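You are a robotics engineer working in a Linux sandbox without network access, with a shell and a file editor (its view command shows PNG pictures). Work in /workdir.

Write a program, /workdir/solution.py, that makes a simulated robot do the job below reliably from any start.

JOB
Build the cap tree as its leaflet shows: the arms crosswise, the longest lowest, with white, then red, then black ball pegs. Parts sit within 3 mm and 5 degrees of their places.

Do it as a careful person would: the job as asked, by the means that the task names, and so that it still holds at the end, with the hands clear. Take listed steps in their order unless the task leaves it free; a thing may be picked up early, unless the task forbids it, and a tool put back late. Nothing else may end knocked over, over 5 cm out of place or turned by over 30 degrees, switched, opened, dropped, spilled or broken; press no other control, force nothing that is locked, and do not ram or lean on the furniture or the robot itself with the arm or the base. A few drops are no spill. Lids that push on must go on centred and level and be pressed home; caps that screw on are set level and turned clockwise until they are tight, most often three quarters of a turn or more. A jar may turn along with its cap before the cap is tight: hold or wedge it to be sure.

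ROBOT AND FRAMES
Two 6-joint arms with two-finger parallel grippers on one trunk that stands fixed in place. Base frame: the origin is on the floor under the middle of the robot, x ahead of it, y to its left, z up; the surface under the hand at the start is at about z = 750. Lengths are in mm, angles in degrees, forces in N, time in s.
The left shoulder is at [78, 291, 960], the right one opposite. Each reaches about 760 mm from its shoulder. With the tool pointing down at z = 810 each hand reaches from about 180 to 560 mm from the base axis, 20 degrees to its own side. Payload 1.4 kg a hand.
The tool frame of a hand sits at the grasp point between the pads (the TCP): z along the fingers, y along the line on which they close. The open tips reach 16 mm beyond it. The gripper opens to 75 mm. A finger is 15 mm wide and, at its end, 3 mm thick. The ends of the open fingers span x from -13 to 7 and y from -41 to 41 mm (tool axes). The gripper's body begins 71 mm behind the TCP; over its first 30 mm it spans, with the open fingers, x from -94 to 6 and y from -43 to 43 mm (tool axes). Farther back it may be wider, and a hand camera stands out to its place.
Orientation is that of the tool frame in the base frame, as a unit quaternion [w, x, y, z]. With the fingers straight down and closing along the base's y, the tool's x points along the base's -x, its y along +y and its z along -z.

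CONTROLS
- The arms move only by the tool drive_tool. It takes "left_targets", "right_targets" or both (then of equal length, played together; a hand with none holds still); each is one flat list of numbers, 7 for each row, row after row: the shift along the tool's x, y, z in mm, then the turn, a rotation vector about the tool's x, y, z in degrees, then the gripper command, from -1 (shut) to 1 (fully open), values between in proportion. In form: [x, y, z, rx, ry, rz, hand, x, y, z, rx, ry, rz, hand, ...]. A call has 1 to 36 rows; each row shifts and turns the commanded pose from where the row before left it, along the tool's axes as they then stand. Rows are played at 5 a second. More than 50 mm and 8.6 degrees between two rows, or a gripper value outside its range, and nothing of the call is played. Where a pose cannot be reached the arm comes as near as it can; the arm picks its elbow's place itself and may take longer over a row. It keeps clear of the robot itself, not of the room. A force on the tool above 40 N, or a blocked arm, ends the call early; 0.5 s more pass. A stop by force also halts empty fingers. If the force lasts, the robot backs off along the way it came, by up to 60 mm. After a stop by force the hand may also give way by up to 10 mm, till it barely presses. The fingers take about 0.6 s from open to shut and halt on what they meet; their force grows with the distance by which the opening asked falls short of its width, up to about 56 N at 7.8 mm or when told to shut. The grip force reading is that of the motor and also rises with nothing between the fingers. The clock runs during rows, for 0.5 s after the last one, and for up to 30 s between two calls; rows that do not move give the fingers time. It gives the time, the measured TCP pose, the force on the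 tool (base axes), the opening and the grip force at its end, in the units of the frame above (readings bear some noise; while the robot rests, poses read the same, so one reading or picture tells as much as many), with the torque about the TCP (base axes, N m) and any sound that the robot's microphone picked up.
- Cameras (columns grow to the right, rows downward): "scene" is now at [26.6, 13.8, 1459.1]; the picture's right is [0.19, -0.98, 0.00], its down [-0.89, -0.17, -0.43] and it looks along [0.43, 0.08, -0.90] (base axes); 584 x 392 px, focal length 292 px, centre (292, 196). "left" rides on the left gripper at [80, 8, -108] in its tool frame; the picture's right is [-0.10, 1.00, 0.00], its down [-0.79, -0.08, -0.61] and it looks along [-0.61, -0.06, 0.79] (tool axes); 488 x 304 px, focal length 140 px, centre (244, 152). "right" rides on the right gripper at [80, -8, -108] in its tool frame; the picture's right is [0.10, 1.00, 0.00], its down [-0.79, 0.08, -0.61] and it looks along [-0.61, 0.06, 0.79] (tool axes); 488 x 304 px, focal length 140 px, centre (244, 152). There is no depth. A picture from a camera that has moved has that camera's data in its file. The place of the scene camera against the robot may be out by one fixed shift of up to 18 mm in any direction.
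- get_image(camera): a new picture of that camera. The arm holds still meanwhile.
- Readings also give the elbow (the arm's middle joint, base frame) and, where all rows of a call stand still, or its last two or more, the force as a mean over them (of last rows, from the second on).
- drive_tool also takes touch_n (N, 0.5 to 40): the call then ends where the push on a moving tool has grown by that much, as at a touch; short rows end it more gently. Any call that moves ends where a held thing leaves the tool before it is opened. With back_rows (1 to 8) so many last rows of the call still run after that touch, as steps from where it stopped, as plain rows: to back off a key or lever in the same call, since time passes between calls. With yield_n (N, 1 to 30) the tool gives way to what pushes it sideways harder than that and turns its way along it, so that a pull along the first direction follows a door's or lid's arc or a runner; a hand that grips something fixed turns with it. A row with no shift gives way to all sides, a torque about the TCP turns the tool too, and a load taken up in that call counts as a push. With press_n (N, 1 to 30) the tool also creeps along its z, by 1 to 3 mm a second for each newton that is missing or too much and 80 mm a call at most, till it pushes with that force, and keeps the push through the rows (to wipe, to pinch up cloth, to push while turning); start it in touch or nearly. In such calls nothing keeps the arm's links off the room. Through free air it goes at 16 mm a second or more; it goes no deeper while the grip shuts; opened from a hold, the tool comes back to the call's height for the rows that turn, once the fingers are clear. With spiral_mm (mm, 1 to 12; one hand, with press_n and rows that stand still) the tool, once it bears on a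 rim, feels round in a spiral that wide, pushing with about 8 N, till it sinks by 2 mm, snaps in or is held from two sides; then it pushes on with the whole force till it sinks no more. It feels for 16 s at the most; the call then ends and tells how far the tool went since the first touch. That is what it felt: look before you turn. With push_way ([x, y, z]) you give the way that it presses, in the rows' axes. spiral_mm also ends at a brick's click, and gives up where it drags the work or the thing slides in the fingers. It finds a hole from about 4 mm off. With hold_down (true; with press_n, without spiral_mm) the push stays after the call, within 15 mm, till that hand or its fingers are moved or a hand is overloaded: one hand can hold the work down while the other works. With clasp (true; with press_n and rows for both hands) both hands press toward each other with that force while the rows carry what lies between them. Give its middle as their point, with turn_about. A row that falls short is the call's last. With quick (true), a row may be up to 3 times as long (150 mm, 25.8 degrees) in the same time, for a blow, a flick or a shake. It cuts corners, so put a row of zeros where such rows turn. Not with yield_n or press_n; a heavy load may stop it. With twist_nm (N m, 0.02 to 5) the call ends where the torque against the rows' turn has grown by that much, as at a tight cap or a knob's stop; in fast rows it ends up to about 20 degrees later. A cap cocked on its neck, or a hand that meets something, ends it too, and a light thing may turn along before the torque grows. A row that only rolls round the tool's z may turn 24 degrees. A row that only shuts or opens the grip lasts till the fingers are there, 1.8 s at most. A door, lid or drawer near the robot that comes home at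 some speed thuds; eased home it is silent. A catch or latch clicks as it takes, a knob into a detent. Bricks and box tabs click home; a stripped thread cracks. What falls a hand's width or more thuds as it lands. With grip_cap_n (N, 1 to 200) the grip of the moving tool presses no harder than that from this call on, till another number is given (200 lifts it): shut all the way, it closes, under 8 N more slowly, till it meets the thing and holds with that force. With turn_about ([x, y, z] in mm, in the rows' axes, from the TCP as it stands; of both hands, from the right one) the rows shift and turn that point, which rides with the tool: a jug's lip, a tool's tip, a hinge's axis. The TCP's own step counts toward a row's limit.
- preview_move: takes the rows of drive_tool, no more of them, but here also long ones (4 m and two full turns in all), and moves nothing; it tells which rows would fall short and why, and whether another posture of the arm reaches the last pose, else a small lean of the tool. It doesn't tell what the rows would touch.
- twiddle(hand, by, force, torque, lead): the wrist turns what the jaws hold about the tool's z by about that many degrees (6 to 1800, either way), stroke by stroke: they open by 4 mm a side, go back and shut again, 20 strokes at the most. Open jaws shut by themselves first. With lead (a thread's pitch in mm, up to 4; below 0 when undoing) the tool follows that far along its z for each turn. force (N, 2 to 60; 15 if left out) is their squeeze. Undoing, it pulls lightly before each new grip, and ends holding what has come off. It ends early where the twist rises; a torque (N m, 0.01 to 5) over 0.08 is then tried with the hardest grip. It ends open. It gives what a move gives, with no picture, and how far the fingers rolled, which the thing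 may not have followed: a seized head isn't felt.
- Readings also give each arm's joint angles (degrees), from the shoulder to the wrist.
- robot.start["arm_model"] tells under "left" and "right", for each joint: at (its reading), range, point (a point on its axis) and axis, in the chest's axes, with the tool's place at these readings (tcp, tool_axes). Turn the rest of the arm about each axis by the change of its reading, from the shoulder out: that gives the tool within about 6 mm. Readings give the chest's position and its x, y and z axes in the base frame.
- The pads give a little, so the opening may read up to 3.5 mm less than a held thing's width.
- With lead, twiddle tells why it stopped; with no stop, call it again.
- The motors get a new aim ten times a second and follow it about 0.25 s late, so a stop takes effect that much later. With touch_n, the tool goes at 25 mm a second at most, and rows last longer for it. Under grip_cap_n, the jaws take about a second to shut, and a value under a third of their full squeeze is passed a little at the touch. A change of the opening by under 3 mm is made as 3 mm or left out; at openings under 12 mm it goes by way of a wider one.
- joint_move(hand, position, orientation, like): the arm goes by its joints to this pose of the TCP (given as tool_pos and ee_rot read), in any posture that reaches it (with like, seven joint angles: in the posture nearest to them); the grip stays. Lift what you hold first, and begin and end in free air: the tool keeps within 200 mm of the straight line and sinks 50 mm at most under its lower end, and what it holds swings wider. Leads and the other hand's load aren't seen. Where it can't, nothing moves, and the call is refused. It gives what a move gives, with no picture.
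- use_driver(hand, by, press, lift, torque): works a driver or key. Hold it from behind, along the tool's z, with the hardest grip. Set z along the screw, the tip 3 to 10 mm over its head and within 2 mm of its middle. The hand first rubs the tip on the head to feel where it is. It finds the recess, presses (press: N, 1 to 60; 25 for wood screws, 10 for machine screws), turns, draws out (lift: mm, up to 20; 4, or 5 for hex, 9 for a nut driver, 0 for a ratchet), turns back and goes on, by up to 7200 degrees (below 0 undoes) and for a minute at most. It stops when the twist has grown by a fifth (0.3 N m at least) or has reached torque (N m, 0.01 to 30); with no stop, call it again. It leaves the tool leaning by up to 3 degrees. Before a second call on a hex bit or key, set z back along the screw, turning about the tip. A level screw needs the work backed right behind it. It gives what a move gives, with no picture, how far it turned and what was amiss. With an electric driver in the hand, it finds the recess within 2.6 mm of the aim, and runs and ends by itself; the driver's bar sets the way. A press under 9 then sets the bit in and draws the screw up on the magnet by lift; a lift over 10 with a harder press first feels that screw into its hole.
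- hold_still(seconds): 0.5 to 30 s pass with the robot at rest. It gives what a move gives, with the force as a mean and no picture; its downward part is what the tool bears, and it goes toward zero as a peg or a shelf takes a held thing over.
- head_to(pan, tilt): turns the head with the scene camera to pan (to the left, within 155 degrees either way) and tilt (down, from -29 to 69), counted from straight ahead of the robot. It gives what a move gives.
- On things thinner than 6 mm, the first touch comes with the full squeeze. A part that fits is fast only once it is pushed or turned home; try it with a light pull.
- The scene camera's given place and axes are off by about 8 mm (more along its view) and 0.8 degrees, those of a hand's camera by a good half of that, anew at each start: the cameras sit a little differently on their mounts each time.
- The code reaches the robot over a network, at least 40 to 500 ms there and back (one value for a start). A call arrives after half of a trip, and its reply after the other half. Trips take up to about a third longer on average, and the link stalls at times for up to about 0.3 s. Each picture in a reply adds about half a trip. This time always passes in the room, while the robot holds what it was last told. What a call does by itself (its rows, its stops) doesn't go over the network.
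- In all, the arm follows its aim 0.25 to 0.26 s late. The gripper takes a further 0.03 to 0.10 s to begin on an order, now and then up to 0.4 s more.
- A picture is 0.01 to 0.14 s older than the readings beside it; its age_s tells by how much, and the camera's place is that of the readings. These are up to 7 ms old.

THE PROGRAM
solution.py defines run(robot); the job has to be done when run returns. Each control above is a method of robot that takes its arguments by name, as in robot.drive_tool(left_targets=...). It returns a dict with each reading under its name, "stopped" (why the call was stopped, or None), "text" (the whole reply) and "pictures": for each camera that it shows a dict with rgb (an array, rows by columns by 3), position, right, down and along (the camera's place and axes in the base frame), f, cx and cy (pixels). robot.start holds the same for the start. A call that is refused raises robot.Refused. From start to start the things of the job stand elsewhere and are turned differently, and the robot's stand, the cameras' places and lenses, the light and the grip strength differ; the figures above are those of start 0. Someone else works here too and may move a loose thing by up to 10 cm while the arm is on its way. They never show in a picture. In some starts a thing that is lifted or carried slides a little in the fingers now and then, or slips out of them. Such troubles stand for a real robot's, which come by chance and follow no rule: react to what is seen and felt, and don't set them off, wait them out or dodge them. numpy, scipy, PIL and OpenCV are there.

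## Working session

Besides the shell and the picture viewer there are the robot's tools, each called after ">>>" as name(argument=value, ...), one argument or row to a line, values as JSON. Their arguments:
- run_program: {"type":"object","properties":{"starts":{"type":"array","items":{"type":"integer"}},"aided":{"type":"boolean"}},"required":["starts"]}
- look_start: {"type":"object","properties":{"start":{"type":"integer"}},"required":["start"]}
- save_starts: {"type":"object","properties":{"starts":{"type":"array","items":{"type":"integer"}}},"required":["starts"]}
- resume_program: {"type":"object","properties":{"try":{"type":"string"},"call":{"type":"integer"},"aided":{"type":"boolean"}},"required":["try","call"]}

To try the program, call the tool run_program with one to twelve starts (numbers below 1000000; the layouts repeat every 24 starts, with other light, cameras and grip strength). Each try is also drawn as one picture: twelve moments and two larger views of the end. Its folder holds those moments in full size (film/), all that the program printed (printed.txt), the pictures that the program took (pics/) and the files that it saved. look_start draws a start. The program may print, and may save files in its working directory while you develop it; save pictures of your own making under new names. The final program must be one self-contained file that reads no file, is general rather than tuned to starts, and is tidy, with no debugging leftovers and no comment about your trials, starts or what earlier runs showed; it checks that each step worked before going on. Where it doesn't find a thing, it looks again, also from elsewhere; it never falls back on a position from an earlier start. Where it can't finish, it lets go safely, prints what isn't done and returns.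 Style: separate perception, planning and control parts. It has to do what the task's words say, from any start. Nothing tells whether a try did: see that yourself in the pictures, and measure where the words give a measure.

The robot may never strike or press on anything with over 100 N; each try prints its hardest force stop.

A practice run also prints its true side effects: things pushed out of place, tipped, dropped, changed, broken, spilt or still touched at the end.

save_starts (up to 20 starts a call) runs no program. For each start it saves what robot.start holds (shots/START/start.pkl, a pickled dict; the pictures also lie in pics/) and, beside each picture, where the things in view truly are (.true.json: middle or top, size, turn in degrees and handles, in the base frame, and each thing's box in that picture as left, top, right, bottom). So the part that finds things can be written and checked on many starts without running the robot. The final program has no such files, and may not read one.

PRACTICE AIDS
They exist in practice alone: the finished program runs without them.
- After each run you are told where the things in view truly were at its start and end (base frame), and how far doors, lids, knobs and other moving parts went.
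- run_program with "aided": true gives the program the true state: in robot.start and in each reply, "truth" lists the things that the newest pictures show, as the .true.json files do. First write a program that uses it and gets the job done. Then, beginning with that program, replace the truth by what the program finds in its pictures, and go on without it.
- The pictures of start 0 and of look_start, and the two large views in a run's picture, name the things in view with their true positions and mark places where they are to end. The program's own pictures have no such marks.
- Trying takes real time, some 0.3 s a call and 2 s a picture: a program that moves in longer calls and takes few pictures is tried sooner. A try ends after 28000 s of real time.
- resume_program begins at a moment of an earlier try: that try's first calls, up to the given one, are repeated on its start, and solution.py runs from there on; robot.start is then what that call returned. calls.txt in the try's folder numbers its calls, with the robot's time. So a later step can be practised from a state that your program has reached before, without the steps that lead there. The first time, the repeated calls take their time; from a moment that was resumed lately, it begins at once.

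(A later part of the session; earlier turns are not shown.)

```bash
cd /workdir && wc -l src/*.py && cat src/a_geometry.py
```

```text
   295 src/a_geometry.py
   115 src/b_robot.py
   261 src/c_vision.py
   181 src/d_belief.py
   208 src/e_tracking.py
   270 src/f_search.py
   200 src/g_room.py
   403 src/h_plans.py
   116 src/j_arms.py
    69 src/k_rig.py
   150 src/l_scout.py
   254 src/m_handling.py
   139 src/n_job.py
  2661 total
"""Build the cap tree with two arms.

Parts of the program: geometry and robot model, perception, planning, control, the job.
Lengths are in mm, angles in degrees; a pose is a 4 x 4 matrix in the base frame.
"""
from collections import Counter
from itertools import islice, permutations, product

import cv2
import numpy as np
from scipy.ndimage import distance_transform_edt, map_coordinates
from scipy.sparse.csgraph import dijkstra
from scipy.spatial.transform import Rotation

# =============================================================================
# Geometry
# =============================================================================

X, Y, Z = np.eye(3)
norm = np.linalg.norm


def unit(v):
    return v / max(norm(v), 1e-9)


def pose(R=np.eye(3), p=(0, 0, 0)):
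    T = np.eye(4)
    T[:3, :3], T[:3, 3] = R, p
    return T


def inv(T):
    return pose(T[:3, :3].T, -T[:3, :3].T @ T[:3, 3])


def apply(T, points):
    return np.asarray(points, float) @ T[:3, :3].T + T[:3, 3]


def poses(R, p):
    """Poses (..., 4, 4) from rotations (..., 3, 3) and places (..., 3)."""
    T = np.zeros(np.shape(R)[:-2] + (4, 4))
    T[..., :3, :3], T[..., :3, 3], T[..., 3, 3] = R, p, 1
    return T


def place_points(T, points):
    """Points (m, 3) carried to each of the poses (n, 4, 4)."""
    return points @ T[:, :3, :3].transpose(0, 2, 1) + T[:, None, :3, 3]


def shifted(T, d):
    return pose(T[:3, :3], T[:3, 3] + d)


def at_level(xy, z):
    return np.concatenate([xy, np.full(xy.shape[:-1] + (1,), z)], -1)


def rot(vector):
    return cv2.Rodrigues(np.radians(np.asarray(vector, float)))[0]


def spin(axis, degrees):
    """Rotations about a coordinate axis, for an array of angles."""
    c, s = np.cos(np.radians(degrees)), np.sin(np.radians(degrees))
    i, j = (axis + 1) % 3, (axis + 2) % 3
    R = np.zeros(np.shape(degrees) + (3, 3))
    R[..., axis, axis], R[..., i, i], R[..., j, j], R[..., j, i], R[..., i, j] = 1, c, c, s, -s
    return R


def rotvec(R):
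    return Rotation.from_matrix(R).as_rotvec(degrees=True)


def angle(a, b):
    return np.degrees(np.arctan2(norm(np.cross(a, b)), np.dot(a, b)))


def turn_onto(a, b):
    """The smallest rotation that takes direction a to direction b."""
    return rot(unit(np.cross(a, b)) * angle(a, b))


def twist(d, pivot):
    """The motion that turns by d[3:] about the pivot and shifts by d[:3]."""
    R = rot(d[3:])
    return pose(R, pivot - R @ pivot + d[:3])


def gap_between(A, B, pivot):
    """The twist about the pivot that takes pose A to pose B."""
    D = B @ inv(A)
    return np.r_[apply(D, pivot) - pivot, rotvec(D[:3, :3])]


def carry_over(lever):
    """Matrix that restates a small twist at a point `lever` away from its pivot."""
    M = np.eye(6)
    M[:3, 3:] = np.radians(np.cross(np.eye(3), lever)).T
    return M


def spread(shift, turn, R=np.eye(3)):
    """Covariance of a twist with these deviations along and about the axes R."""
    A = np.kron(np.eye(2), R)
    return A @ np.diag(np.r_[np.ones(3) * shift, np.ones(3) * turn] ** 2) @ A.T


def box(length, width, z0, z1, x=0.0, y=0.0):
    return "box", np.array([x, y, (z0 + z1) / 2]), np.array([length, width, z1 - z0]) / 2


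def cylinder(radius, z0, z1, x=0.0, y=0.0):
    return "cylinder", np.array([x, y, (z0 + z1) / 2]), np.array([radius, radius, (z1 - z0) / 2])


def ball(radius, z):
    return "ball", np.array([0.0, 0.0, z]), np.full(3, float(radius))


def tray(length, width, radius, z0, z1):
    """The solids of a box with rounded upright edges."""
    return [box(length - 2 * radius, width, z0, z1), box(length, width - 2 * radius, z0, z1)] + [
        cylinder(radius, z0, z1, x * (length / 2 - radius), y * (width / 2 - radius)) for x in (1, -1) for y in (1, -1)]


def ring(count, z=0.0):
    """Points round the z axis, on the unit circle."""
    t = np.arange(count) * 2 * np.pi / count
    return np.c_[np.cos(t), np.sin(t), np.full(count, z)]


CORNERS = {"box": np.array(list(product((1.0, -1.0), repeat=3))), "cylinder": np.vstack([ring(16, 1), ring(16, -1)]),
           "ball": np.vstack([ring(12, np.tan(t)) * np.cos(t) for t in np.radians(np.arange(-90, 91, 30))])}


class Shape:
    """A rigid shape of boxes, upright cylinders and balls, with the rims of its holes."""

    def __init__(self, solids, rims=(), centre=None):
        self.solids, self.rims = list(solids), list(rims)
        low = np.min([c - h for _, c, h in solids], 0)
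        high = np.max([c + h for _, c, h in solids], 0)
        self.centre = (low + high) / 2 if centre is None else np.array(centre, float)
        self.radius = norm(np.maximum(high - self.centre, self.centre - low))
        self.height = high[2]
        self.skin, self.normals = self._skin(max(7.0, self.radius / 14))
        self.hulls = [c + h * CORNERS[kind] for kind, c, h in solids]

    def distance(self, points):
        """Signed distance of points (in the shape's frame) from the surface."""
        out = np.full(points.shape[:-1], np.inf)
        for kind, c, h in self.solids:
            p = points - c
            if kind == "ball":
                out = np.minimum(out, norm(p, axis=-1) - h[0])
                continue
            if kind == "box":
                q = np.abs(p) - h
            else:
                q = np.stack([np.hypot(p[..., 0], p[..., 1]) - h[0], np.abs(p[..., 2]) - h[2]], -1)
            out = np.minimum(out, norm(np.maximum(q, 0), axis=-1) + np.minimum(q.max(-1), 0))
        return out

    def blocks(self, points, eye, shrink=0.4):
        """Which of the straight lines from the points to the eye pass through the shape."""
        hit = np.zeros(len(points), bool)
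        d = eye - points
        d = np.where(np.abs(d) < 1e-9, 1e-9, d)
        for kind, c, h in self.solids:
            o, h = points - c, h - shrink
            first, last = np.zeros(len(points)), np.ones(len(points))
            n = {"box": 0, "cylinder": 2, "ball": 3}[kind]
            if n < 3:
                a, b = (-h[n:] - o[:, n:]) / d[:, n:], (h[n:] - o[:, n:]) / d[:, n:]
                first = np.maximum(first, np.minimum(a, b).max(1))
                last = np.minimum(last, np.maximum(a, b).min(1))
            if n:
                dd, od = (d[:, :n] ** 2).sum(1), (d[:, :n] * o[:, :n]).sum(1)
                root = np.sqrt(np.maximum(od ** 2 - dd * ((o[:, :n] ** 2).sum(1) - h[0] ** 2), 0))
                first, last = np.maximum(first, (-od - root) / dd), np.minimum(last, (root - od) / dd)
            hit |= first < last
        return hit

    def outline(self, eye, step):
        """Edges and contours as seen from the eye, as pieces of about `step` radians."""
        pieces = []

        def line(a, b):
            size, length = step * max(norm((a + b) / 2 - eye), 30), norm(b - a)
            margin = min(0.2, size / 6 / length)
            t = np.linspace(margin, 1 - margin, int(np.clip(round(length / size), 1, 40)) + 1)
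            points = a + t[:, None] * (b - a)
            pieces.append((points[:-1], points[1:]))

        def circle(c, u, v, r):
            n = int(np.clip(round(2 * np.pi * r / (step * norm(c - eye))), 10, 60))
            t = np.arange(n)[:, None] * 2 * np.pi / n
            middle, half = c + r * (np.cos(t) * u + np.sin(t) * v), (np.cos(t) * v - np.sin(t) * u) * r * np.pi / n
            pieces.append((middle - half, middle + half))

        for kind, c, h in self.solids + self.rims:
            sight = eye - c
            if kind == "box":
                for k in np.flatnonzero(h):
                    u, v, w = np.roll(np.eye(3), -k, 0)
                    for a, b in product({-h @ v, h @ v}, {-h @ w, h @ w}):
                        line(c + a * v + b * w - h[k] * u, c + a * v + b * w + h[k] * u)
            elif kind == "cylinder":
                for z in {-h[2], h[2]}:
                    circle(c + z * Z, X, Y, h[0])
                if h[2] > 0 and norm(sight[:2]) > h[0]:
                    for side in (1, -1):
                        t = np.arctan2(sight[1], sight[0]) + side * np.arccos(h[0] / norm(sight[:2]))
                        middle = c + h[0] * (np.cos(t) * X + np.sin(t) * Y)
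                        line(middle - h[2] * Z, middle + h[2] * Z)
            else:
                w, sine = unit(sight), min(h[0] / norm(sight), 0.99)
                u = unit(np.cross(w, np.eye(3)[np.argmin(np.abs(w))]))
                circle(c + w * h[0] * sine, u, np.cross(w, u), h[0] * np.sqrt(1 - sine ** 2))
        return np.vstack([p[0] for p in pieces]), np.vstack([p[1] for p in pieces])

    def _skin(self, step):
        """Points spread over the surface, with their normals."""
        points, normals = [], []
        for kind, c, h in self.solids:
            cells = [int(max(2, round(2 * x / step))) for x in h]
            for k, side in product(range(3), (1, -1)):
                axes = [[side] if i == k else (np.arange(n) + 0.5) * 2 / n - 1 for i, n in enumerate(cells)]
                p = np.array(list(product(*axes)), float)
                n = np.tile(side * np.eye(3)[k], (len(p), 1))
                if kind == "ball":
                    p = n = p / norm(p, axis=1)[:, None]
                elif kind == "cylinder":
                    p[:, :2] *= (np.abs(p[:, :2]).max(1) / np.maximum(norm(p[:, :2], axis=1), 1e-9))[:, None]
                    n = n if k == 2 else p * [1, 1, 0]
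                points.append(c + p * h)
                normals.append(n)
        points, normals = np.vstack(points), np.vstack(normals)
        normals /= norm(normals, axis=1)[:, None]
        outside = self.distance(points + 0.5 * normals) > 0.2
        return points[outside], normals[outside]


# The kit. Every shape has its origin under its middle and z along its axis.
TABLE_Z, BOARD_Z = 750.0, 758.0
TIMBER, ARM_THICK, TENON, TENON_LENGTH, SOCKET = 33.8, 14.0, 15.8, 32.0, 17.0
PIN_LENGTH, HOLE_RADIUS, HOLE_INSET = 13.0, 5.5, 16.0
ARM_LENGTH = {"long arm": 320.0, "medium arm": 260.0, "short arm": 200.0}
RACK_HOLES = [(x, y) for x in (-125.0, -53.0, 19.0) for y in (-165.0, -240.0)]


def arm_shape(length):
    holes = [cylinder(HOLE_RADIUS, ARM_THICK, ARM_THICK, s * (length / 2 - HOLE_INSET)) for s in (1, -1)]
    return Shape([box(length, TIMBER, 0, ARM_THICK)], holes + [box(SOCKET, SOCKET, ARM_THICK, ARM_THICK)])


SHAPES = {name: arm_shape(length) for name, length in ARM_LENGTH.items()}
SHAPES.update(
    board=Shape([box(350, 620, 0, 8), box(196, 125, 8, 23, -53, -202.5)],
                [cylinder(HOLE_RADIUS, 23, 23, x, y) for x, y in RACK_HOLES]),
    foot=Shape([cylinder(84, 0, 25.3), box(TIMBER, TIMBER, 25.7, 90), box(TENON, TENON, 90, 122)]),
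    block=Shape([box(TIMBER, TIMBER, 0, 72), box(TENON, TENON, 72, 104)], [box(SOCKET, SOCKET, 0, 0)], (0, 0, 42)),
    peg=Shape([ball(18.95, 42), cylinder(10.5, PIN_LENGTH, 27), cylinder(4.2, 0, PIN_LENGTH)], centre=(0, 0, 42)),
    top=Shape([ball(23.85, 52), box(TIMBER, TIMBER, 0, 32)], [box(SOCKET, SOCKET, 0, 0)], (0, 0, 40)))


class Body:
    """A thing at pose `T`. Its `parent` is None, the hand that holds it or the body that bears it."""

    def __init__(self, name, T):
        self.name, self.T, self.parent, self.local = name, T, None, T
        self.kind = name.split()[-1]
        self.shape = SHAPES["peg" if self.kind == "peg" else name]
        self.colour = {"board": "board", "arm": "walnut", "peg": name.split()[0]}.get(self.kind, "timber")

    @property
    def centre(self):
        return apply(self.T, self.shape.centre)

    @property
    def axis(self):
        return self.T[:3, 2]

    @property
    def solid(self):
        return self.shape, self.T

    def distance(self, points):
        return self.shape.distance(apply(inv(self.T), points))
```

```bash
cd /workdir && cat src/m_handling.py src/k_rig.py
```

```text
# =============================================================================
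# Control: picking up, seating and letting go
# =============================================================================

PROBE_DEPTH, PUSH_LAG = 6.0, 3.5
# Where a part is tried when it does not go in: along the camera's sight, across it, and turned.
PECKS = [(0, 0, 0), (0, 0, 0), (0, 0, 0), (-1.8, 0, 0), (1.8, 0, 0), (0, 1.5, 2), (0, -1.5, -2),
         (0, 0, 0), (-3.3, 0, 0), (3.3, 0, 0), (1.8, 1.8, -2), (-1.8, -1.8, 2), (1.8, -1.8, 0), (-1.8, 1.8, 0)]
# After so many misses the other hand takes a look, from this distance and slope.
SECOND_LOOKS, SIDE_VIEW = (1, 7), (205.0, 28.0)


class Handler:
    """One hand at work on one body. `target` is the tool pose that it is working toward."""

    def __init__(self, rig, hand, body, grips):
        self.rig, self.belief, self.tracker = rig, rig.belief, rig.tracker
        self.hand, self.arm, self.body, self.grips = hand, rig.arms[hand], body, grips
        self.target, self.engaged, self.slid, self.failures = None, False, False, 0

    @property
    def holding(self):
        return self.body in self.belief.riders(self.hand)

    # ---- picking up

    def _reach(self, grip):
        """Bring the hand to this grip on the body, by sight."""
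        body, planned = self.body, self.body.T

        def tool(share):
            T = body.T @ grip
            return shifted(T, share * self.grips.retreat(T, body.T))

        self.target = tool(0)
        self.arm.set_opening(self.grips.opening)
        self.rig.travel(self.hand, self.belief.joints_for(self.hand, tool(1)))
        for share, within in ((0.4, 1.5), (0, 0.5)):
            self._confirm(planned)
            self.engaged = True
            self.arm.settle(tool(share), within)

    def shove(self, grip, place):
        """Push the body along the ground to the place, and see where it has got to."""
        arm, body = self.arm, self.body
        self._reach(grip)
        slack = spread((5, 6, 0.3), (0.3, 0.3, 4), body.T[:3, :3])
        way = place.T[:3, 3] - body.T[:3, 3]
        self.belief.displace(body, place.T, slack)
        arm.slide(shifted(arm.tool, way + PUSH_GAP * unit(way)), 5.0)
        arm.slide(shifted(arm.tool, -PUSH_GAP * unit(way)))
        self.get_clear()
        self.tracker.recapture(self.rig.look(self.hand), body, 4 * slack)
        debug_body(self.rig, "shoved", body)  #DBG

    def pick(self, grip):
        """Take the body at this grip and lift it."""
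        arm, body = self.arm, self.body
        self._reach(grip)
        self._close()
        arm.slide(shifted(arm.tool, lift_from(body.T) * Z))
        self.engaged = False
        self.check_hold()
        view = self.rig.look(self.hand)
        self.tracker.recapture(view, body, self._slip(), 10)
        if not self.tracker.measure(view, body).found and not self.tracker.recapture(view, body, 9 * self._slip(), 80):
            raise Trouble(f"the {body.name} is not seen in the hand")
        debug_body(self.rig, "held", body)  #DBG

    def _confirm(self, planned):
        """Check with a picture that the body lies as it did when the grip was chosen."""
        body, view = self.body, self.rig.look(self.hand)
        slack = spread((35, 6, 1), (3, 1, 4), body.T[:3, :3]) if body.kind == "arm" else spread((7, 7, 1), (6, 6, 12))
        fit = self.tracker.match(view, body) if self.tracker.recapture(view, body, slack, 12) else view.fits[body]
        debug_body(self.rig, "confirm q%.2f c%.2f" % (fit.quality, fit.colour), body)  #DBG
        if fit.pixels < 60 and not fit.found:
            raise Trouble(f"the {body.name} is hidden from the {self.hand} camera")
        if not fit.found or fit.quality < 0.5:
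            self.belief.forget(body)
            raise Misplaced(f"the {body.name} is not where it was")
        if self.rig.lost():
            raise Misplaced("something has been moved")
        off = gap_between(planned, body.T, body.centre)
        if norm(off[:3]) > 8 or norm(off[3:]) > 12:
            raise Shifted(f"the {body.name} lies otherwise than thought")

    def _close(self):
        arm, body, belief = self.arm, self.body, self.belief
        arm.set_opening(0)
        if not WIDTH[body.kind] - 5 < arm.opening < self.grips.opening - JAW_ROOM + 4:
            belief.forget(body)
            raise Misplaced(f"the fingers missed the {body.name}")
        belief.attach(body, self.hand)
        belief.loosen(body, spread((0.4, 2, 0.4), (2, 1, 2), arm.tool[:3, :3]))
        if body.kind in ("arm", "block"):
            askew = np.degrees(np.arccos(min(np.abs(body.local[1, :3]).max(), 1)))
            belief.loosen(body, spread(askew / 10, askew / 2.5))

    def _slip(self):
        """How the body can slide and turn between the pads."""
        rocking = 6 if self.body.kind in ("peg", "top") else 2
        return spread((4, 0.5, 4), (rocking, 8, rocking), self.arm.tool[:3, :3])

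    def check_hold(self):
        if self.holding and self.arm.opening < WIDTH[self.body.kind] - 6:
            self.belief.forget(self.body)
            raise Misplaced(f"the {self.body.name} slipped out of the fingers")

    def _watch(self, place):
        """Bring the belief about the held body and the one that takes it up to date."""
        self.check_hold()
        tracker, body, view = self.tracker, self.body, self.rig.look(self.hand)
        if tracker.recapture(view, body, self._slip(), 4):
            self.slid = True
        else:
            fit = tracker.match(view, body)
            note("   in hand q%.2f c%.2f" % (fit.quality, fit.colour), fit.twist, fit.strayed)  #DBG
            self.slid = self.slid or fit.strayed or not fit.found
            if fit.strayed:
                tracker.measure(view, body, fit)
            if not fit.found and not tracker.recapture(view, body, 9 * self._slip(), 80) and place.depth:
                raise Trouble(f"the {body.name} is not seen in the hand")
        debug_seat(self.rig, place, body)  #DBG
        return view

    def _cross_check(self, place, own):
        """Have the other hand look from the side: one camera tells badly how far off the body is, and how it leans."""
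        rig, body, helper = self.rig, self.body, other(self.hand)
        if rig.aim_camera(helper, apply(place.seat, (place.depth + 8) * Z), *SIDE_VIEW, [own]):
            view = rig.look(helper)
            self.belief.loosen(body, self._slip() / (1 if self.slid else 10))
            self.tracker.measure(own, body)
            self.tracker.recapture(view, body, self._slip(), 10)
            fit = self.tracker.measure(view, body)
            note("   cross q%.2f c%.2f n%d angle %d" % (fit.quality, fit.colour, fit.size, angle(view.eye - body.centre, own.eye - body.centre)), fit.twist, fit.found)  #DBG
            debug_seat(rig, place, body, None, "crossed")  #DBG
            debug_view(rig, view)  #DBG
            rig.park(helper)
        self.slid = False

    # ---- setting down

    def put(self, place, turn):
        """Set the held body at the place, turned there by `turn`, and let go of it."""
        def tool(height, aside=np.zeros(6)):
            seat = place.seat
            return twist(aside, seat[:3, 3]) @ shifted(seat @ turn, height * Z) @ inv(self.body.local)

        self.target = tool(0)
        above = np.array([tool(place.depth + height) for height in (45, 34, 24, HOVER)])
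        postures = self.belief.joints_for(self.hand, above)
        room = self.rig.room(self.hand).clearance(postures) + np.minimum(joint_margin(postures), 6) * 3
        self.rig.travel(self.hand, postures[room.argmax()])
        self._find_base(place, self._watch(place))
        self.engaged = True
        self.arm.settle(tool(place.depth + 11), 2)
        self._watch(place)
        aside = self._enter(place, tool) if place.depth else np.zeros(6)
        self._lower(place, lambda height: tool(height, aside / 2))
        self._release(place)

    def _find_base(self, place, view):
        """Make sure that the tree stands where it is believed to."""
        foot = place.support
        if foot.kind == "foot":
            self.tracker.recapture(view, foot, spread((8, 8, 0.3), (0.1, 0.1, 6)), 6)
            fits = [self.tracker.match(view, body) for body in self.belief.family(foot)]
            if sum(fit.size * fit.found for fit in fits) < 0.5 * sum(fit.size for fit in fits):
                raise Misplaced("the tree is not where it was")

    def _height(self, place):
        return place.offset(self.body, place.seat)[2]

    def _enter(self, place, tool):
        """Start the body into its seat. Returns the twist aside at which it went in."""
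        arm, belief = self.arm, self.belief
        sight = unit((place.T[:3, 3] - belief.frame(("camera", self.hand))[:3, 3]) * [1, 1, 0])
        for misses, (along, across, yaw) in enumerate(PECKS):
            aside = np.r_[along * sight + across * np.cross(Z, sight), 0, 0, yaw]
            arm.settle(tool(place.depth + 4, aside), 0.8)
            view = self._watch(place)
            if self.slid or misses in SECOND_LOOKS:
                self._cross_check(place, view)
            arm.settle(tool(place.depth + 3, aside), 0.35, 4)
            debug_seat(self.rig, place, self.body, arm.reply, "ready")  #DBG
            arm.push(tool(place.depth - PROBE_DEPTH, aside), 2.5)
            debug_seat(self.rig, place, self.body, arm.reply, "probe")  #DBG
            self._allow_for_touch(place)
            if self._height(place) < place.depth - PROBE_DEPTH / 2:
                self._watch(place)
                if self._height(place) < place.depth - PROBE_DEPTH / 2:
                    return aside
            note("MISS", self.body.name, along, across, yaw)  #DBG
            arm.push(shifted(arm.tool, (PROBE_DEPTH + 3) * Z), 4)
            self._allow_for_touch(place)
            self._let_rest(place)
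        raise Trouble(f"the {self.body.name} does not go into its seat")

    def _allow_for_touch(self, place):
        """A touch may tip a loose arm and shift the foot a little."""
        if place.base.kind == "arm":
            self.belief.loosen(place.base, spread(0.2, (0.5, 2.5, 0.7), place.base.T[:3, :3]))
        if place.support.kind == "foot":
            self.belief.loosen(place.support, spread((0.3, 0.3, 0.02), (0.03, 0.03, 0.15)))

    def _let_rest(self, place):
        """Once the touch is over, a tipped arm lies flat again."""
        if place.base.kind == "arm":
            self.tracker.rest_in_seat(place.bearer)

    def _lower(self, place, tool):
        """Go down till the body rests."""
        for _ in range(12):
            target = max(self._height(place) - 7, -0.5)
            stopped = self.arm.push(tool(target), 2.5)
            note("   lower", target, self._height(place))  #DBG
            if stopped or target < 0 or self._height(place) > target + PUSH_LAG:
                break
        self.check_hold()
        self.arm.ease_off()

    def _release(self, place):
        body, belief = self.body, self.belief
        debug_seat(self.rig, place, body, self.arm.reply, "down")  #DBG
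        belief.attach(body, None)
        belief.loosen(body, spread(1.2, 1.5) if place.depth else spread(2.5, 5))
        self._allow_for_touch(place)
        self.get_clear()
        self._let_rest(place)
        view = self.rig.look(self.hand)
        self.tracker.recapture(view, body, spread(5, 7), 6)
        debug_seat(self.rig, place, body, None, "after")  #DBG
        if not self.tracker.match(view, body).found:
            belief.forget(body)
            raise Misplaced(f"the {body.name} did not stay where it was put")
        if place.support.kind == "board":
            self.tracker.rest_on_ground(body)
        elif not self.tracker.adopt(place):
            raise Trouble(f"the {body.name} does not sit right")

    def get_clear(self):
        """Draw the hand away from its work: straight up with a load, else opened and as far as there is room."""
        if not self.engaged:
            return
        if not self.holding:
            self.arm.set_opening(self.grips.opening)
        T = self.arm.tool
        way = Z * 35 if self.holding else self.grips.retreat(T, np.eye(4))
        ends = np.array([shifted(T, share * way) for share in (1, 0.8, 0.6, 0.4)])
        postures = self.belief.joints_for(self.hand, ends)
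        self.engaged = False
        self.arm.slide(ends[np.minimum(self.rig.room(self.hand).clearance(postures), 6).argmax()])


class Rig:
    """The robot together with what is believed: it takes pictures and moves the hands through free room."""

    def __init__(self, robot):
        self.robot, self.belief, self.space = robot, Belief(robot.start), Space()
        self.tracker, self.misses = Tracker(self.belief), Counter()
        self.arms = {hand: Arm(robot, self.belief, hand) for hand in SIDE}

    def picture(self, camera):
        reply = self.robot.get_image(camera=camera)
        self.truth = truth_of(reply)  #DBG
        return self.tracker.frame(camera, reply["pictures"][camera])

    def look(self, camera):
        """A new view, learned from. `misses` counts how often in a row a body in plain sight was not there."""
        view = self.tracker.absorb(self.picture(camera))
        for body, fit in view.fits.items():
            self.misses[body] = 0 if fit.found else self.misses[body] + (fit.pixels > 120 and fit.colour < 0.15 and fit.quality < 0.5)
        debug_view(self, view)  #DBG
        return view

    def lost(self):
        return [body for body in self.belief.bodies if self.misses[body] >= 2 and body.kind != "board"]

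    def held(self, hand):
        return next(iter(self.belief.riders(hand)), None)

    def planner(self, body, grips=None):
        return Planner(self.belief, self.space, self.belief.bodies, body, grips)

    def room(self, hand):
        belief, load = self.belief, self.held(hand)
        return Room(belief, self.space, [body for body in belief.bodies if body is not load], hand, belief.opening[hand],
                    load and (load.shape, load.local), belief.joints[other(hand)])

    def travel(self, hand, goal):
        """Go to these joint angles; the other hand makes way first."""
        self.park(other(hand))
        self._go(hand, goal)

    def park(self, hand):
        if np.abs(self.belief.joints[hand] - PARKED[hand]).max() > 4:
            self._go(hand, PARKED[hand])

    def _go(self, hand, goal):
        start = self.belief.joints[hand]
        path = self.room(hand).route(start, goal) if self.belief.bodies else np.linspace(start, goal, 20)
        if path is None:
            raise Trouble(f"no free way for the {hand} arm")
        self.arms[hand].follow(path, 26.0 if self.held(hand) else 38.0)

    def view_of(self, point, distance, slope, avoid=(), hands=None):
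        """A view of the point from a hand's camera, not from near the `avoid` views; None if there is none."""
        for hand in hands or sorted(SIDE, key=lambda hand: norm(point - SHOULDER[hand])):
            self.park(other(hand))
            if self.aim_camera(hand, point, distance, slope, avoid):
                return self.look(hand)
        return None

    def aim_camera(self, hand, point, distance, slope, avoid):
        """Bring a hand's camera to such a view, past the other arm as it stands. Returns whether it got there."""
        room, start = self.room(hand), self.belief.joints[hand]
        for goal in room.vantage(point, distance, slope, start, [view.eye for view in avoid])[:4]:
            path = room.route(start, goal)
            if path is not None:
                self.arms[hand].follow(path, 38.0)
                return True
        return False
```

```bash
cd /workdir && cat src/g_room.py src/l_scout.py src/n_job.py
```

```text
# =============================================================================
# Planning: free room and paths through it
# =============================================================================

JOINT_REACH = np.array([8.0, 8, 7, 4, 3.5, 3])
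FAR = 60.0
PARKED = {hand: inverse(hand, pose(tool_axes(-20 * side, 20), [250, 440 * side, 1000])) for hand, side in SIDE.items()}


def other(hand):
    return "right" if hand == "left" else "left"


class Space:
    """Distances to the nearest obstacle, on a grid over the table."""

    CELL, CORNER = 7.0, np.array([-20.0, -700, TABLE_Z])

    def __init__(self):
        self.cells = np.moveaxis(np.indices((124, 201, 66), np.float32), 0, -1) * self.CELL + np.float32(self.CORNER)
        self.fixed = np.full(self.cells.shape[:3], 200, np.float32)
        self.patches, self.shunned = {}, []

    def aversion(self, hand, T):
        """A cost for tool poses (..., 4, 4) near those at which this hand has had trouble."""
        cost = np.zeros(T.shape[:-2])
        for S in (S for name, S in self.shunned if name == hand):
            apart = norm(T[..., :3, 3] - S[:3, 3], axis=-1) / 70, norm(T[..., :3, :3] - S[:3, :3], axis=(-2, -1)) / 0.7
            cost += 3 * np.exp(-apart[0] ** 2 - apart[1] ** 2)
        return cost

    def set_clutter(self, clutter):
        """Clutter is mapped generously, so some way into it still counts as a near miss."""
        distance = clutter.distance(self.cells) + 3
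        self.fixed = np.float32(np.maximum(distance, distance / 3 + 4))
        for T in clutter.boxes:
            near = norm(self.cells - T[:3, 3], axis=-1) < CLEAR_BOX.radius + 150
            self.fixed[near] = np.minimum(self.fixed[near], CLEAR_BOX.distance(apply(inv(T), self.cells[near])))

    def field(self, bodies):
        field = self.fixed.copy()
        if len(self.patches) > 60:
            self.patches.clear()
        for body in bodies:
            key = body.name, body.T.round(1).tobytes()
            if key not in self.patches:
                corners = (apply(body.T, np.vstack(body.shape.hulls)) - self.CORNER) / self.CELL
                region = tuple(slice(max(int(a) - 12, 0), max(int(b) + 14, 0)) for a, b in zip(corners.min(0), corners.max(0)))
                self.patches[key] = region, np.float32(body.distance(self.cells[region]) - 1)
            region, distance = self.patches[key]
            field[region] = np.minimum(field[region], distance)
        return field


class Room:
    """The room as one hand finds it: among these bodies, with an opening and perhaps a load.

    The other arm is taken to be at the joint angles `beside`, or else parked.
    """

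    def __init__(self, belief, space, bodies, hand, opening, load=None, beside=None):
        self.belief, self.hand, self.load = belief, hand, load
        self.board = next(body for body in bodies if body.kind == "board")
        self.field = space.field([body for body in bodies if body is not self.board])
        spheres = gripper_spheres(opening)
        self.points, self.radii = spheres[:, :3], spheres[:, 3] + np.clip(-spheres[:, 2] / 14, 0, 6)
        self.guard = spheres[:, 3] + np.where(spheres[:, 2] > -70, 20, 9)
        self.neighbour, self.bulk = self._bulk(*belief.arm(other(hand), PARKED[other(hand)] if beside is None else beside))

    @staticmethod
    def _bulk(T, places, axes):
        """A few large spheres that hold a whole arm."""
        centres, radii = link_spheres(places, axes)
        hand = np.array([[-44, 0, -110], [-25, 0, -35], [70, 0, -118]]) @ np.swapaxes(T[..., :3, :3], -1, -2)
        return np.concatenate([centres, hand + T[..., None, :3, 3]], -2), np.r_[radii, 70, 62, 40] + 4

    def distance(self, points):
        """How far points are from all but the table and the board."""
        index = np.moveaxis((points - Space.CORNER) / Space.CELL, -1, 0)
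        return map_coordinates(self.field, index, order=1, mode="nearest")

    def gaps(self, points, radii):
        """Room around spheres. The flat ground may come closer, and overlaps count several times."""
        solid, ground = self.distance(points) - radii, points[..., 2] - TABLE_Z - radii
        low = ground < 50
        ground[low] = np.minimum(ground[low], self.board.distance(points[low]) - np.broadcast_to(radii, low.shape)[low])
        return np.minimum(np.minimum(solid, 3 * solid), np.minimum(ground + 6, 4 * ground))

    def _off_the_trunk(self, q):
        """Room to the zone that the robot keeps free round its trunk, which goes by the joints' readings."""
        T, places, axes = forward(self.hand, q)
        centres, radii = link_spheres(places, axes)
        skin = apply(self.load[1], self.load[0].skin[::6]) if self.load else np.zeros((0, 3))
        points = np.concatenate([place_points(T, np.vstack([self.points, skin])), centres[:, :7]], 1)
        distance, near = np.full(points.shape[:2], 200.0), points[..., 0] < 230
        distance[near] = TRUNK.distance(points[near])
        return 3 * (distance - np.r_[self.guard, np.full(len(skin), 15), radii[:7] + 4])

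    def clearance(self, q):
        """The least room (mm) around arm, gripper and load, for each row of joint angles."""
        T, places, axes = self.belief.arm(self.hand, q)
        centres, radii = link_spheres(places, axes)
        bulk, sizes = self._bulk(T, places, axes)
        parts = [self.gaps(place_points(T, self.points), self.radii), self.gaps(centres[:, :7], radii[:7] + 4),
                 (norm(bulk[:, :, None] - self.neighbour, axis=-1) - self.bulk).min(2) - sizes, self._off_the_trunk(q)]
        if self.load:
            shape, held = self.load
            links = (centres - T[:, None, :3, 3]) @ T[:, :3, :3]
            skin = place_points(T @ held, shape.skin[::2])
            parts += [shape.distance(apply(inv(held), links)) - radii + 15, self.gaps(skin, 3),
                      (norm(skin[:, ::4, None] - self.neighbour, axis=-1) - self.bulk).min(2)]
        return np.where(joint_margin(q) > 1, np.min([part.min(1) for part in parts], 0), -FAR)

    def hidden(self, point, tools):
        """Which of the tool poses (n, 4, 4) put something between the hand's camera and the point."""
        eyes = place_points(tools, CAMERA_PLACE[None])
        beam = point + np.linspace(0.25, 0.9, 12)[:, None] * (eyes - point)
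        return self.distance(beam).min(1) < 4

    def route(self, start, goal):
        """Joint angles along a free way between two postures, or None."""
        ways = (self._route(start, goal, want, seed) for seed, want in enumerate((22, 18, 13, 9)))
        return next((way for way in ways if way is not None), None)

    def _route(self, start, goal, want, seed):
        ends = np.array([start, goal])
        at_ends = np.minimum(self.clearance(ends) - 2, want)

        def need(q):
            away = norm((q[:, None] - ends) * JOINT_REACH, axis=-1)
            return np.minimum((at_ends + np.maximum(away - 10, 0) * want / 220).min(1), want)

        def stretch(a, b):
            return np.linspace(a, b, int(norm((b - a) * JOINT_REACH) / 14) + 2)

        def is_free(a, b):
            q = stretch(a, b)
            return all((self.clearance(part) >= need(part)).all() for part in (q[::5], q))

        if is_free(start, goal):
            return stretch(start, goal)
        nodes = self._waypoints(ends, np.random.default_rng(seed), seed > 0)
        nodes = np.vstack([ends, nodes[self.clearance(nodes) >= need(nodes)]])
        cost, free = norm((nodes[:, None] - nodes) * JOINT_REACH, axis=-1) ** 1.2 + 30, set()
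        for _ in range(700):
            before = dijkstra(cost, indices=0, return_predecessors=True)[1]
            if before[1] < 0:
                break
            way = [1]
            while way[-1]:
                way.append(before[way[-1]])
            for a, b in zip(way, way[1:]):
                if (a, b) not in free and not is_free(nodes[a], nodes[b]):
                    cost[a, b] = cost[b, a] = 0
                    break
                free.add((a, b))
            else:
                return np.vstack([stretch(nodes[b], nodes[a]) for a, b in zip(way, way[1:])][::-1])
        return None

    def _waypoints(self, ends, rng, thorough):
        """Postures up and back from both ends, and scattered between them; if `thorough`, also all round them."""
        backed, around = [], []
        for T in self.belief.arm(self.hand, ends)[0]:
            inward = unit((SHOULDER[self.hand] - T[:3, 3]) * [1, 1, 0])
            backed += [shifted(T, up * Z + back * way) for up in (0, 50, 110, 190) for back in (0, 60, 140)
                       for way in (-T[:3, 2], inward)]
            steps = (rng.normal(size=(500, 6)) * [45, 45, 30, 4, 4, 4] + [0, 0, 25, 0, 0, 0]) * rng.uniform(0.4, 2, (500, 1))
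            q = self.belief.joints_for(self.hand, np.array([twist(step, T[:3, 3]) @ T for step in steps]))
            around += list(q[self.clearance(q) > 8][:70]) if thorough else []
        backed = np.unique(np.vstack([ends, self.belief.joints_for(self.hand, np.array(backed))]), axis=0)
        backed = np.vstack([backed[joint_margin(backed) > 2], *around])
        a, b = backed[rng.integers(len(backed), size=(2, 160))]
        mixed = a + rng.random((160, 1)) * (b - a) + rng.normal(size=(160, 6)) * 14 + [0, -10, 0, 0, 0, 0]
        return np.vstack([backed, mixed])

    def vantage(self, point, distance, slope, start, avoid=()):
        """Postures from which the hand's camera looks down at the point by about `slope`, best first.

        Views along the lines from the `avoid` places are shunned.
        """
        R = np.array([tool_axes(heading, tilt) @ rot(lean * X) for heading in range(0, 360, 15)
                      for tilt in (-25, -10, 5, 20, 35, 50, 65) for lean in (-25, 0, 25)])
        sight = R @ unit(np.array([-0.25, 0, 1]))
        eyes = point - distance * sight
        q = self.belief.joints_for(self.hand, poses(R, eyes - R @ CAMERA_PLACE))
        good = np.flatnonzero((joint_margin(q) > 6) & (sight[:, 2] < -0.3))
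        q, sight = q[good], sight[good]
        if not len(q):
            return q
        beam = point - np.arange(50, distance, 15.0)[:, None] * sight[:, None]
        covered = (norm(beam[:, :, None] - self.neighbour, axis=-1) < self.bulk - 30).any((1, 2))
        cost = norm((q - start) * JOINT_REACH, axis=1) / 400 + 2 * (covered | (self.gaps(beam, 8).min(1) < 0))
        cost += ((np.degrees(np.arcsin(-sight[:, 2])) - slope) / 20) ** 2
        for eye in avoid:
            cost += 3 * np.maximum(np.abs(sight @ unit(point - eye)) - 0.5, 0) ** 2 / 0.2
        q = q[np.argsort(cost)[:120]]
        return q[self.clearance(q) > 20]

# =============================================================================
# Control: looking for the parts
# =============================================================================

HEAD_POSES = [(0, 60), (0, 50), (15, 66), (-15, 66)]
# Points of the board's frame that each hand looks at on its tour.
TOURS = {"left": [(0, 90, 0), (30, 250, 0)], "right": [(-30, -130, 0), (50, -300, 0)]}
# Distance and slope of the camera's sight.
TOUR_VIEW, CLOSE_VIEW = (350.0, 78.0), (215.0, 52.0)


class Scout:
    """Finds the things, and finds them again when they have been moved."""

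    def __init__(self, rig):
        self.rig, self.belief, self.tracker = rig, rig.belief, rig.tracker
        self.views, self.surveys, self.rng = [], 0, np.random.default_rng(0)

    def missing(self):
        return list((Counter(PART_NAMES) - Counter(body.name for body in self.belief.bodies)).elements())

    def survey(self, places):
        """Look over the table with all cameras: drop what is gone, find what is missing, map the rest."""
        rig, scatter = self.rig, 45.0 * min(self.surveys, 2)
        if self.missing() and self.surveys > 1:
            self._drop_doubtful()
        self.surveys += 1
        self.views = [self.overview()]
        self._drop_gone()
        for body in self._find([name for name in self.missing() if name == "foot" or name in ARM_LENGTH]):
            if body.merit > 0.6:
                self._take_in(body)
        self._map_clutter()
        for hand, points in TOURS.items():
            for point in apply(self.tracker.board.T, points) + at_level(self.rng.uniform(-1, 1, (2, 2)) * scatter, 0):
                self.views += filter(None, [rig.view_of(point, *TOUR_VIEW, hands=[hand])])
        self._drop_gone()
        for place in places:
            if place.name in self.missing() and place.part not in self.belief.bodies and place.base in self.belief.bodies:
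                self._find_seated(place)
        self._complete()

    def overview(self):
        """A view from the head, with the hands out of the way."""
        rig = self.rig
        for hand in SIDE:
            rig.park(hand)
        if self.belief.bodies:
            return rig.look("scene")
        for pan, tilt in HEAD_POSES:
            rig.robot.head_to(pan=pan, tilt=tilt)
            view = rig.picture("scene")
            T = find_board(view)
            if T is not None:
                self.belief.add(Body("board", T), spread(6, 1), ("camera", "scene"))
                self.tracker.rest_on_ground(self.tracker.board)
                return self.tracker.absorb(view)
        raise Trouble("the board was not found")

    def _find(self, names, ruled_out=()):
        return find_parts(self.tracker.renew(self.views), self.belief.bodies + list(ruled_out), names)

    def _take_in(self, body):
        self.belief.add(body, rest_spread(body), self.tracker.board)
        self.tracker.rest_on_ground(body)
        debug_body(self.rig, "take in %.2f" % body.merit, body)  #DBG

    def _drop_doubtful(self):
        """Forget the loose parts that were never plain to see: one of them may have been taken for another."""
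        for body in [body for body in self.belief.bodies if body.parent is None and body.merit < 0.68]:
            if body.kind in ("block", "top", "peg"):
                self.belief.forget(body)

    def _drop_gone(self):
        """Forget the bodies that most views show not to be there any more."""
        for body in self.belief.bodies[1:]:
            fits = [view.fits[body] for view in self.views if body in view.fits and view.fits[body].pixels > 60]
            if body in self.belief.bodies and fits and np.mean([fit.colour * fit.found for fit in fits]) < 0.12:
                note("gone", body.name, body.centre)  #DBG
                if body.kind == "foot" and self.belief.riders(body):
                    self._find_tree(body)
                else:
                    for member in self.belief.family(body)[::-1]:
                        self.belief.forget(member)
        self.rig.misses.clear()

    def _find_tree(self, foot):
        """Find the foot again, with all that it bears."""
        family = self.belief.family(foot)
        views, others = self.tracker.renew(self.views), [body for body in self.belief.bodies if body not in family]
        fits = []
        for guess, yaw in product(rank_parts(views, others, [foot.name])[:2], range(-90, 90, 6)):
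            motion = twist(np.r_[guess.centre - foot.centre, 0, 0, yaw], foot.centre)
            fit = fit_things(views, [(body.shape, motion @ body.T) for body in family], guess.centre,
                             spread((4, 4, 1), (0.3, 0.3, 4)), [body.solid for body in others])
            fits.append((fit.score, fit.quality, fit.motion @ motion @ foot.T))
        _, quality, T = max(fits, key=lambda fit: fit[0], default=(0, 0, None))
        if quality < 0.45:
            raise Misplaced("the tree was not found")
        self.belief.displace(foot, T, spread((3, 3, 0.5), (0.2, 0.2, 2)))
        for view in views:
            view.fits = {body: fit for body, fit in view.fits.items() if body not in family}

    def _find_seated(self, place):
        """Take in a missing part if it turns out to be at this place of the tree."""
        views, others = self.tracker.renew(self.views), [body.solid for body in self.belief.bodies]
        body = Body(place.name, place.seat)
        fit = fit_things(views, [body.solid], body.centre, spread((2, 2, 5), 3), others)
        body = Body(place.name, fit.motion @ body.T)
        shares, pixels = np.transpose([colour_match(view, body, others) for view in views])
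        if fit.quality > 0.5 and shares @ pixels > 0.4 * pixels.sum():
            self.belief.add(body, spread(2, 3), place.base)
            self.tracker.adopt(place)

    def _map_clutter(self):
        clutter = Clutter()
        clutter.carve(self.tracker.renew(self.views), self.belief.bodies)
        self.rig.space.set_clutter(clutter)
        self.clutter = clutter  #DBG

    def _complete(self):
        """Take in the parts that are plain to see, and inspect the doubtful candidates."""
        ruled_out = []
        for _ in range(5):
            found = self._find(self.missing(), ruled_out)
            doubtful = [b for b in found if b.merit < 0.62 or angle(b.axis, Z) > 12 or b.colour == "black"]
            for body in found:
                if body not in doubtful:
                    self._take_in(body)
            self._map_clutter()
            ruled_out += [body for body in doubtful if not self._inspect(body)]
            if not found or not self.missing():
                break
        self._map_clutter()

    def _inspect(self, suspect):
        """Look closely at a candidate from two sides, and take in the missing part that lies there, if any."""
        close = []
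        for _ in range(2):
            close += filter(None, [self.rig.view_of(suspect.centre, *CLOSE_VIEW, avoid=close)])
        views = self.tracker.renew(close if len(close) > 1 else close + self.views)
        self.views += close
        names = [name for name in self.missing() if Body(name, np.eye(4)).colour == suspect.colour]
        best = rank_parts(views, self.belief.bodies, names, suspect)[:1]
        if best and best[0].merit > max(0.62 - 0.03 * self.surveys, 0.5):
            self._take_in(best[0])
            return True
        return False


# =============================================================================
# The job
# =============================================================================

MOST_STEPS, MOST_TROUBLES = 70, 20


class Job:
    """Fills the tree's places one after another, and recovers from what goes wrong."""

    def __init__(self, robot):
        self.rig = Rig(robot)
        self.belief, self.scout = self.rig.belief, Scout(self.rig)
        self.places, self.fetched, self.handler, self.goal = [], Counter(), None, None
        self.unsure, self.checks, self.done = True, 0, False

    def build(self):
        troubles = 0
        for _ in range(MOST_STEPS):
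            troubles += not self._attempt(self._step)
            if self.done or troubles > MOST_TROUBLES:
                break

    def leave(self):
        """End with the hands empty and clear, and say how things stand."""
        for patient in (True, False, False):
            self._attempt(self._empty_hand, patient)
        for hand in SIDE:
            self._attempt(self.rig.park, hand)
        left = [place.name for place in self.places if not place.part] if self.places else PART_NAMES[1:]
        print("The cap tree is built." if self.done else "Not done: " + (", ".join(left) or "the last check") + ".")
        debug_end(self)  #DBG

    def _attempt(self, action, *arguments):
        """Run an action, and take note of its trouble. Returns whether it went well."""
        try:
            action(*arguments)
            return True
        except Exception as trouble:
            print(f"{type(trouble).__name__}: {trouble}.")
            debug_trace(trouble)  #DBG
            note("TROUBLE", trouble)  #DBG
            debug_state(self, "t%d" % _N[0])  #DBG
            self.unsure = self.unsure or type(trouble) not in (Trouble, Shifted)
            if self.handler and not isinstance(trouble, Shifted):
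                self.rig.space.shunned.append((self.handler.hand, self.handler.target))
                self.handler.failures += 1
            return False

    def _step(self):
        """Do the next thing that is needed."""
        if self.handler:
            return self._empty_hand(self.handler.failures < 2)
        if self.unsure or self.rig.lost() or self.scout.missing():
            self.scout.survey(self.places)
            self.unsure = False
            debug_state(self)  #DBG
        for place in self.places:
            if place.part not in self.belief.bodies:
                self.rig.tracker.adopt(place)
        if self.scout.missing():
            raise Misplaced("not found: " + ", ".join(self.scout.missing()))
        if self.places and all(place.part for place in self.places):
            return self._check_tree()
        return self._carry_out(*self._next_move())

    def _next_move(self):
        """The next move, and the place of the tree that it serves."""
        belief, space = self.belief, self.rig.space
        if any(place.part for place in self.places):
            plan = Rehearsal(belief, space, self.places)
        else:
            trees = (tree_places(belief.of_kind("foot")[0], heading) for heading in (0, 90))
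            plan = min((Rehearsal(belief, space, places) for places in trees), key=lambda plan: plan.cost)
            self.places = plan.places
        note("PLAN", " ".join("%s %.1f%s" % (p.name[0] + p.name.split()[-1][0], plan.costs[p], "E" * (plan.parts[p] in plan.early)) for p in plan.places))  #DBG
        for place in plan.places[1:]:
            body = plan.parts[place]
            if body in plan.early and self.fetched[body] < 2:
                move = self.rig.planner(body).fetch(place, HOPELESS, plan.planner(body, place))
                if move.body:
                    return move, place
        place = plan.places[0]
        planner = self.rig.planner(plan.parts[place])
        move = planner.direct(place) if self.fetched[planner.body] >= 3 else Move(HOPELESS)
        move = move if move.body else planner.bring(place)
        if not move.body:
            raise Misplaced(f"no way to bring the {place.name} to its place")
        return move, place

    def _carry_out(self, move, goal):
        debug_move(move, goal)  #DBG
        self.handler, self.goal = Handler(self.rig, move.hand, move.body, move.grips), goal
        if move.turn is None:
            self.handler.shove(move.grip, move.place)
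        else:
            self.handler.pick(move.grip)
            self.fetched[move.body] += move.place is not goal
            move = self._load_planner().direct(move.place)
            if not move.body:
                raise Shifted(f"the {goal.name} sits badly in the hand")
            self.handler.put(move.place, move.turn)
        self.handler = None

    def _load_planner(self):
        return self.rig.planner(self.handler.body, present_grip(self.handler.body, self.handler.grips))

    def _empty_hand(self, patient):
        """After trouble, get the hand clear and set down what it holds: if `patient`, where it serves later."""
        handler = self.handler
        if not handler:
            return
        handler.check_hold()
        handler.get_clear()
        if handler.holding:
            planner, move = self._load_planner(), Move(HOPELESS)
            if patient:
                move = planner.detour(self.goal, HOPELESS, self.rig.planner(handler.body))
            move = move if move.body else planner.set_down()
            if not move.body:
                raise Trouble(f"no place to set the {handler.body.name} down")
            debug_move(move, None)  #DBG
            handler.put(move.place, move.turn)
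        self.handler = None

    def _check_tree(self):
        """With the hands clear, see that every part still sits in its place."""
        self.scout.overview()
        gone = [place.name for place in self.places if self.rig.misses[place.part]]
        self.checks += 1
        if gone and self.checks < 3:
            raise Misplaced("not seen on the tree: " + ", ".join(gone))
        self.done = True


def run(robot):
    job = Job(robot)
    job.build()
    job.leave()
```

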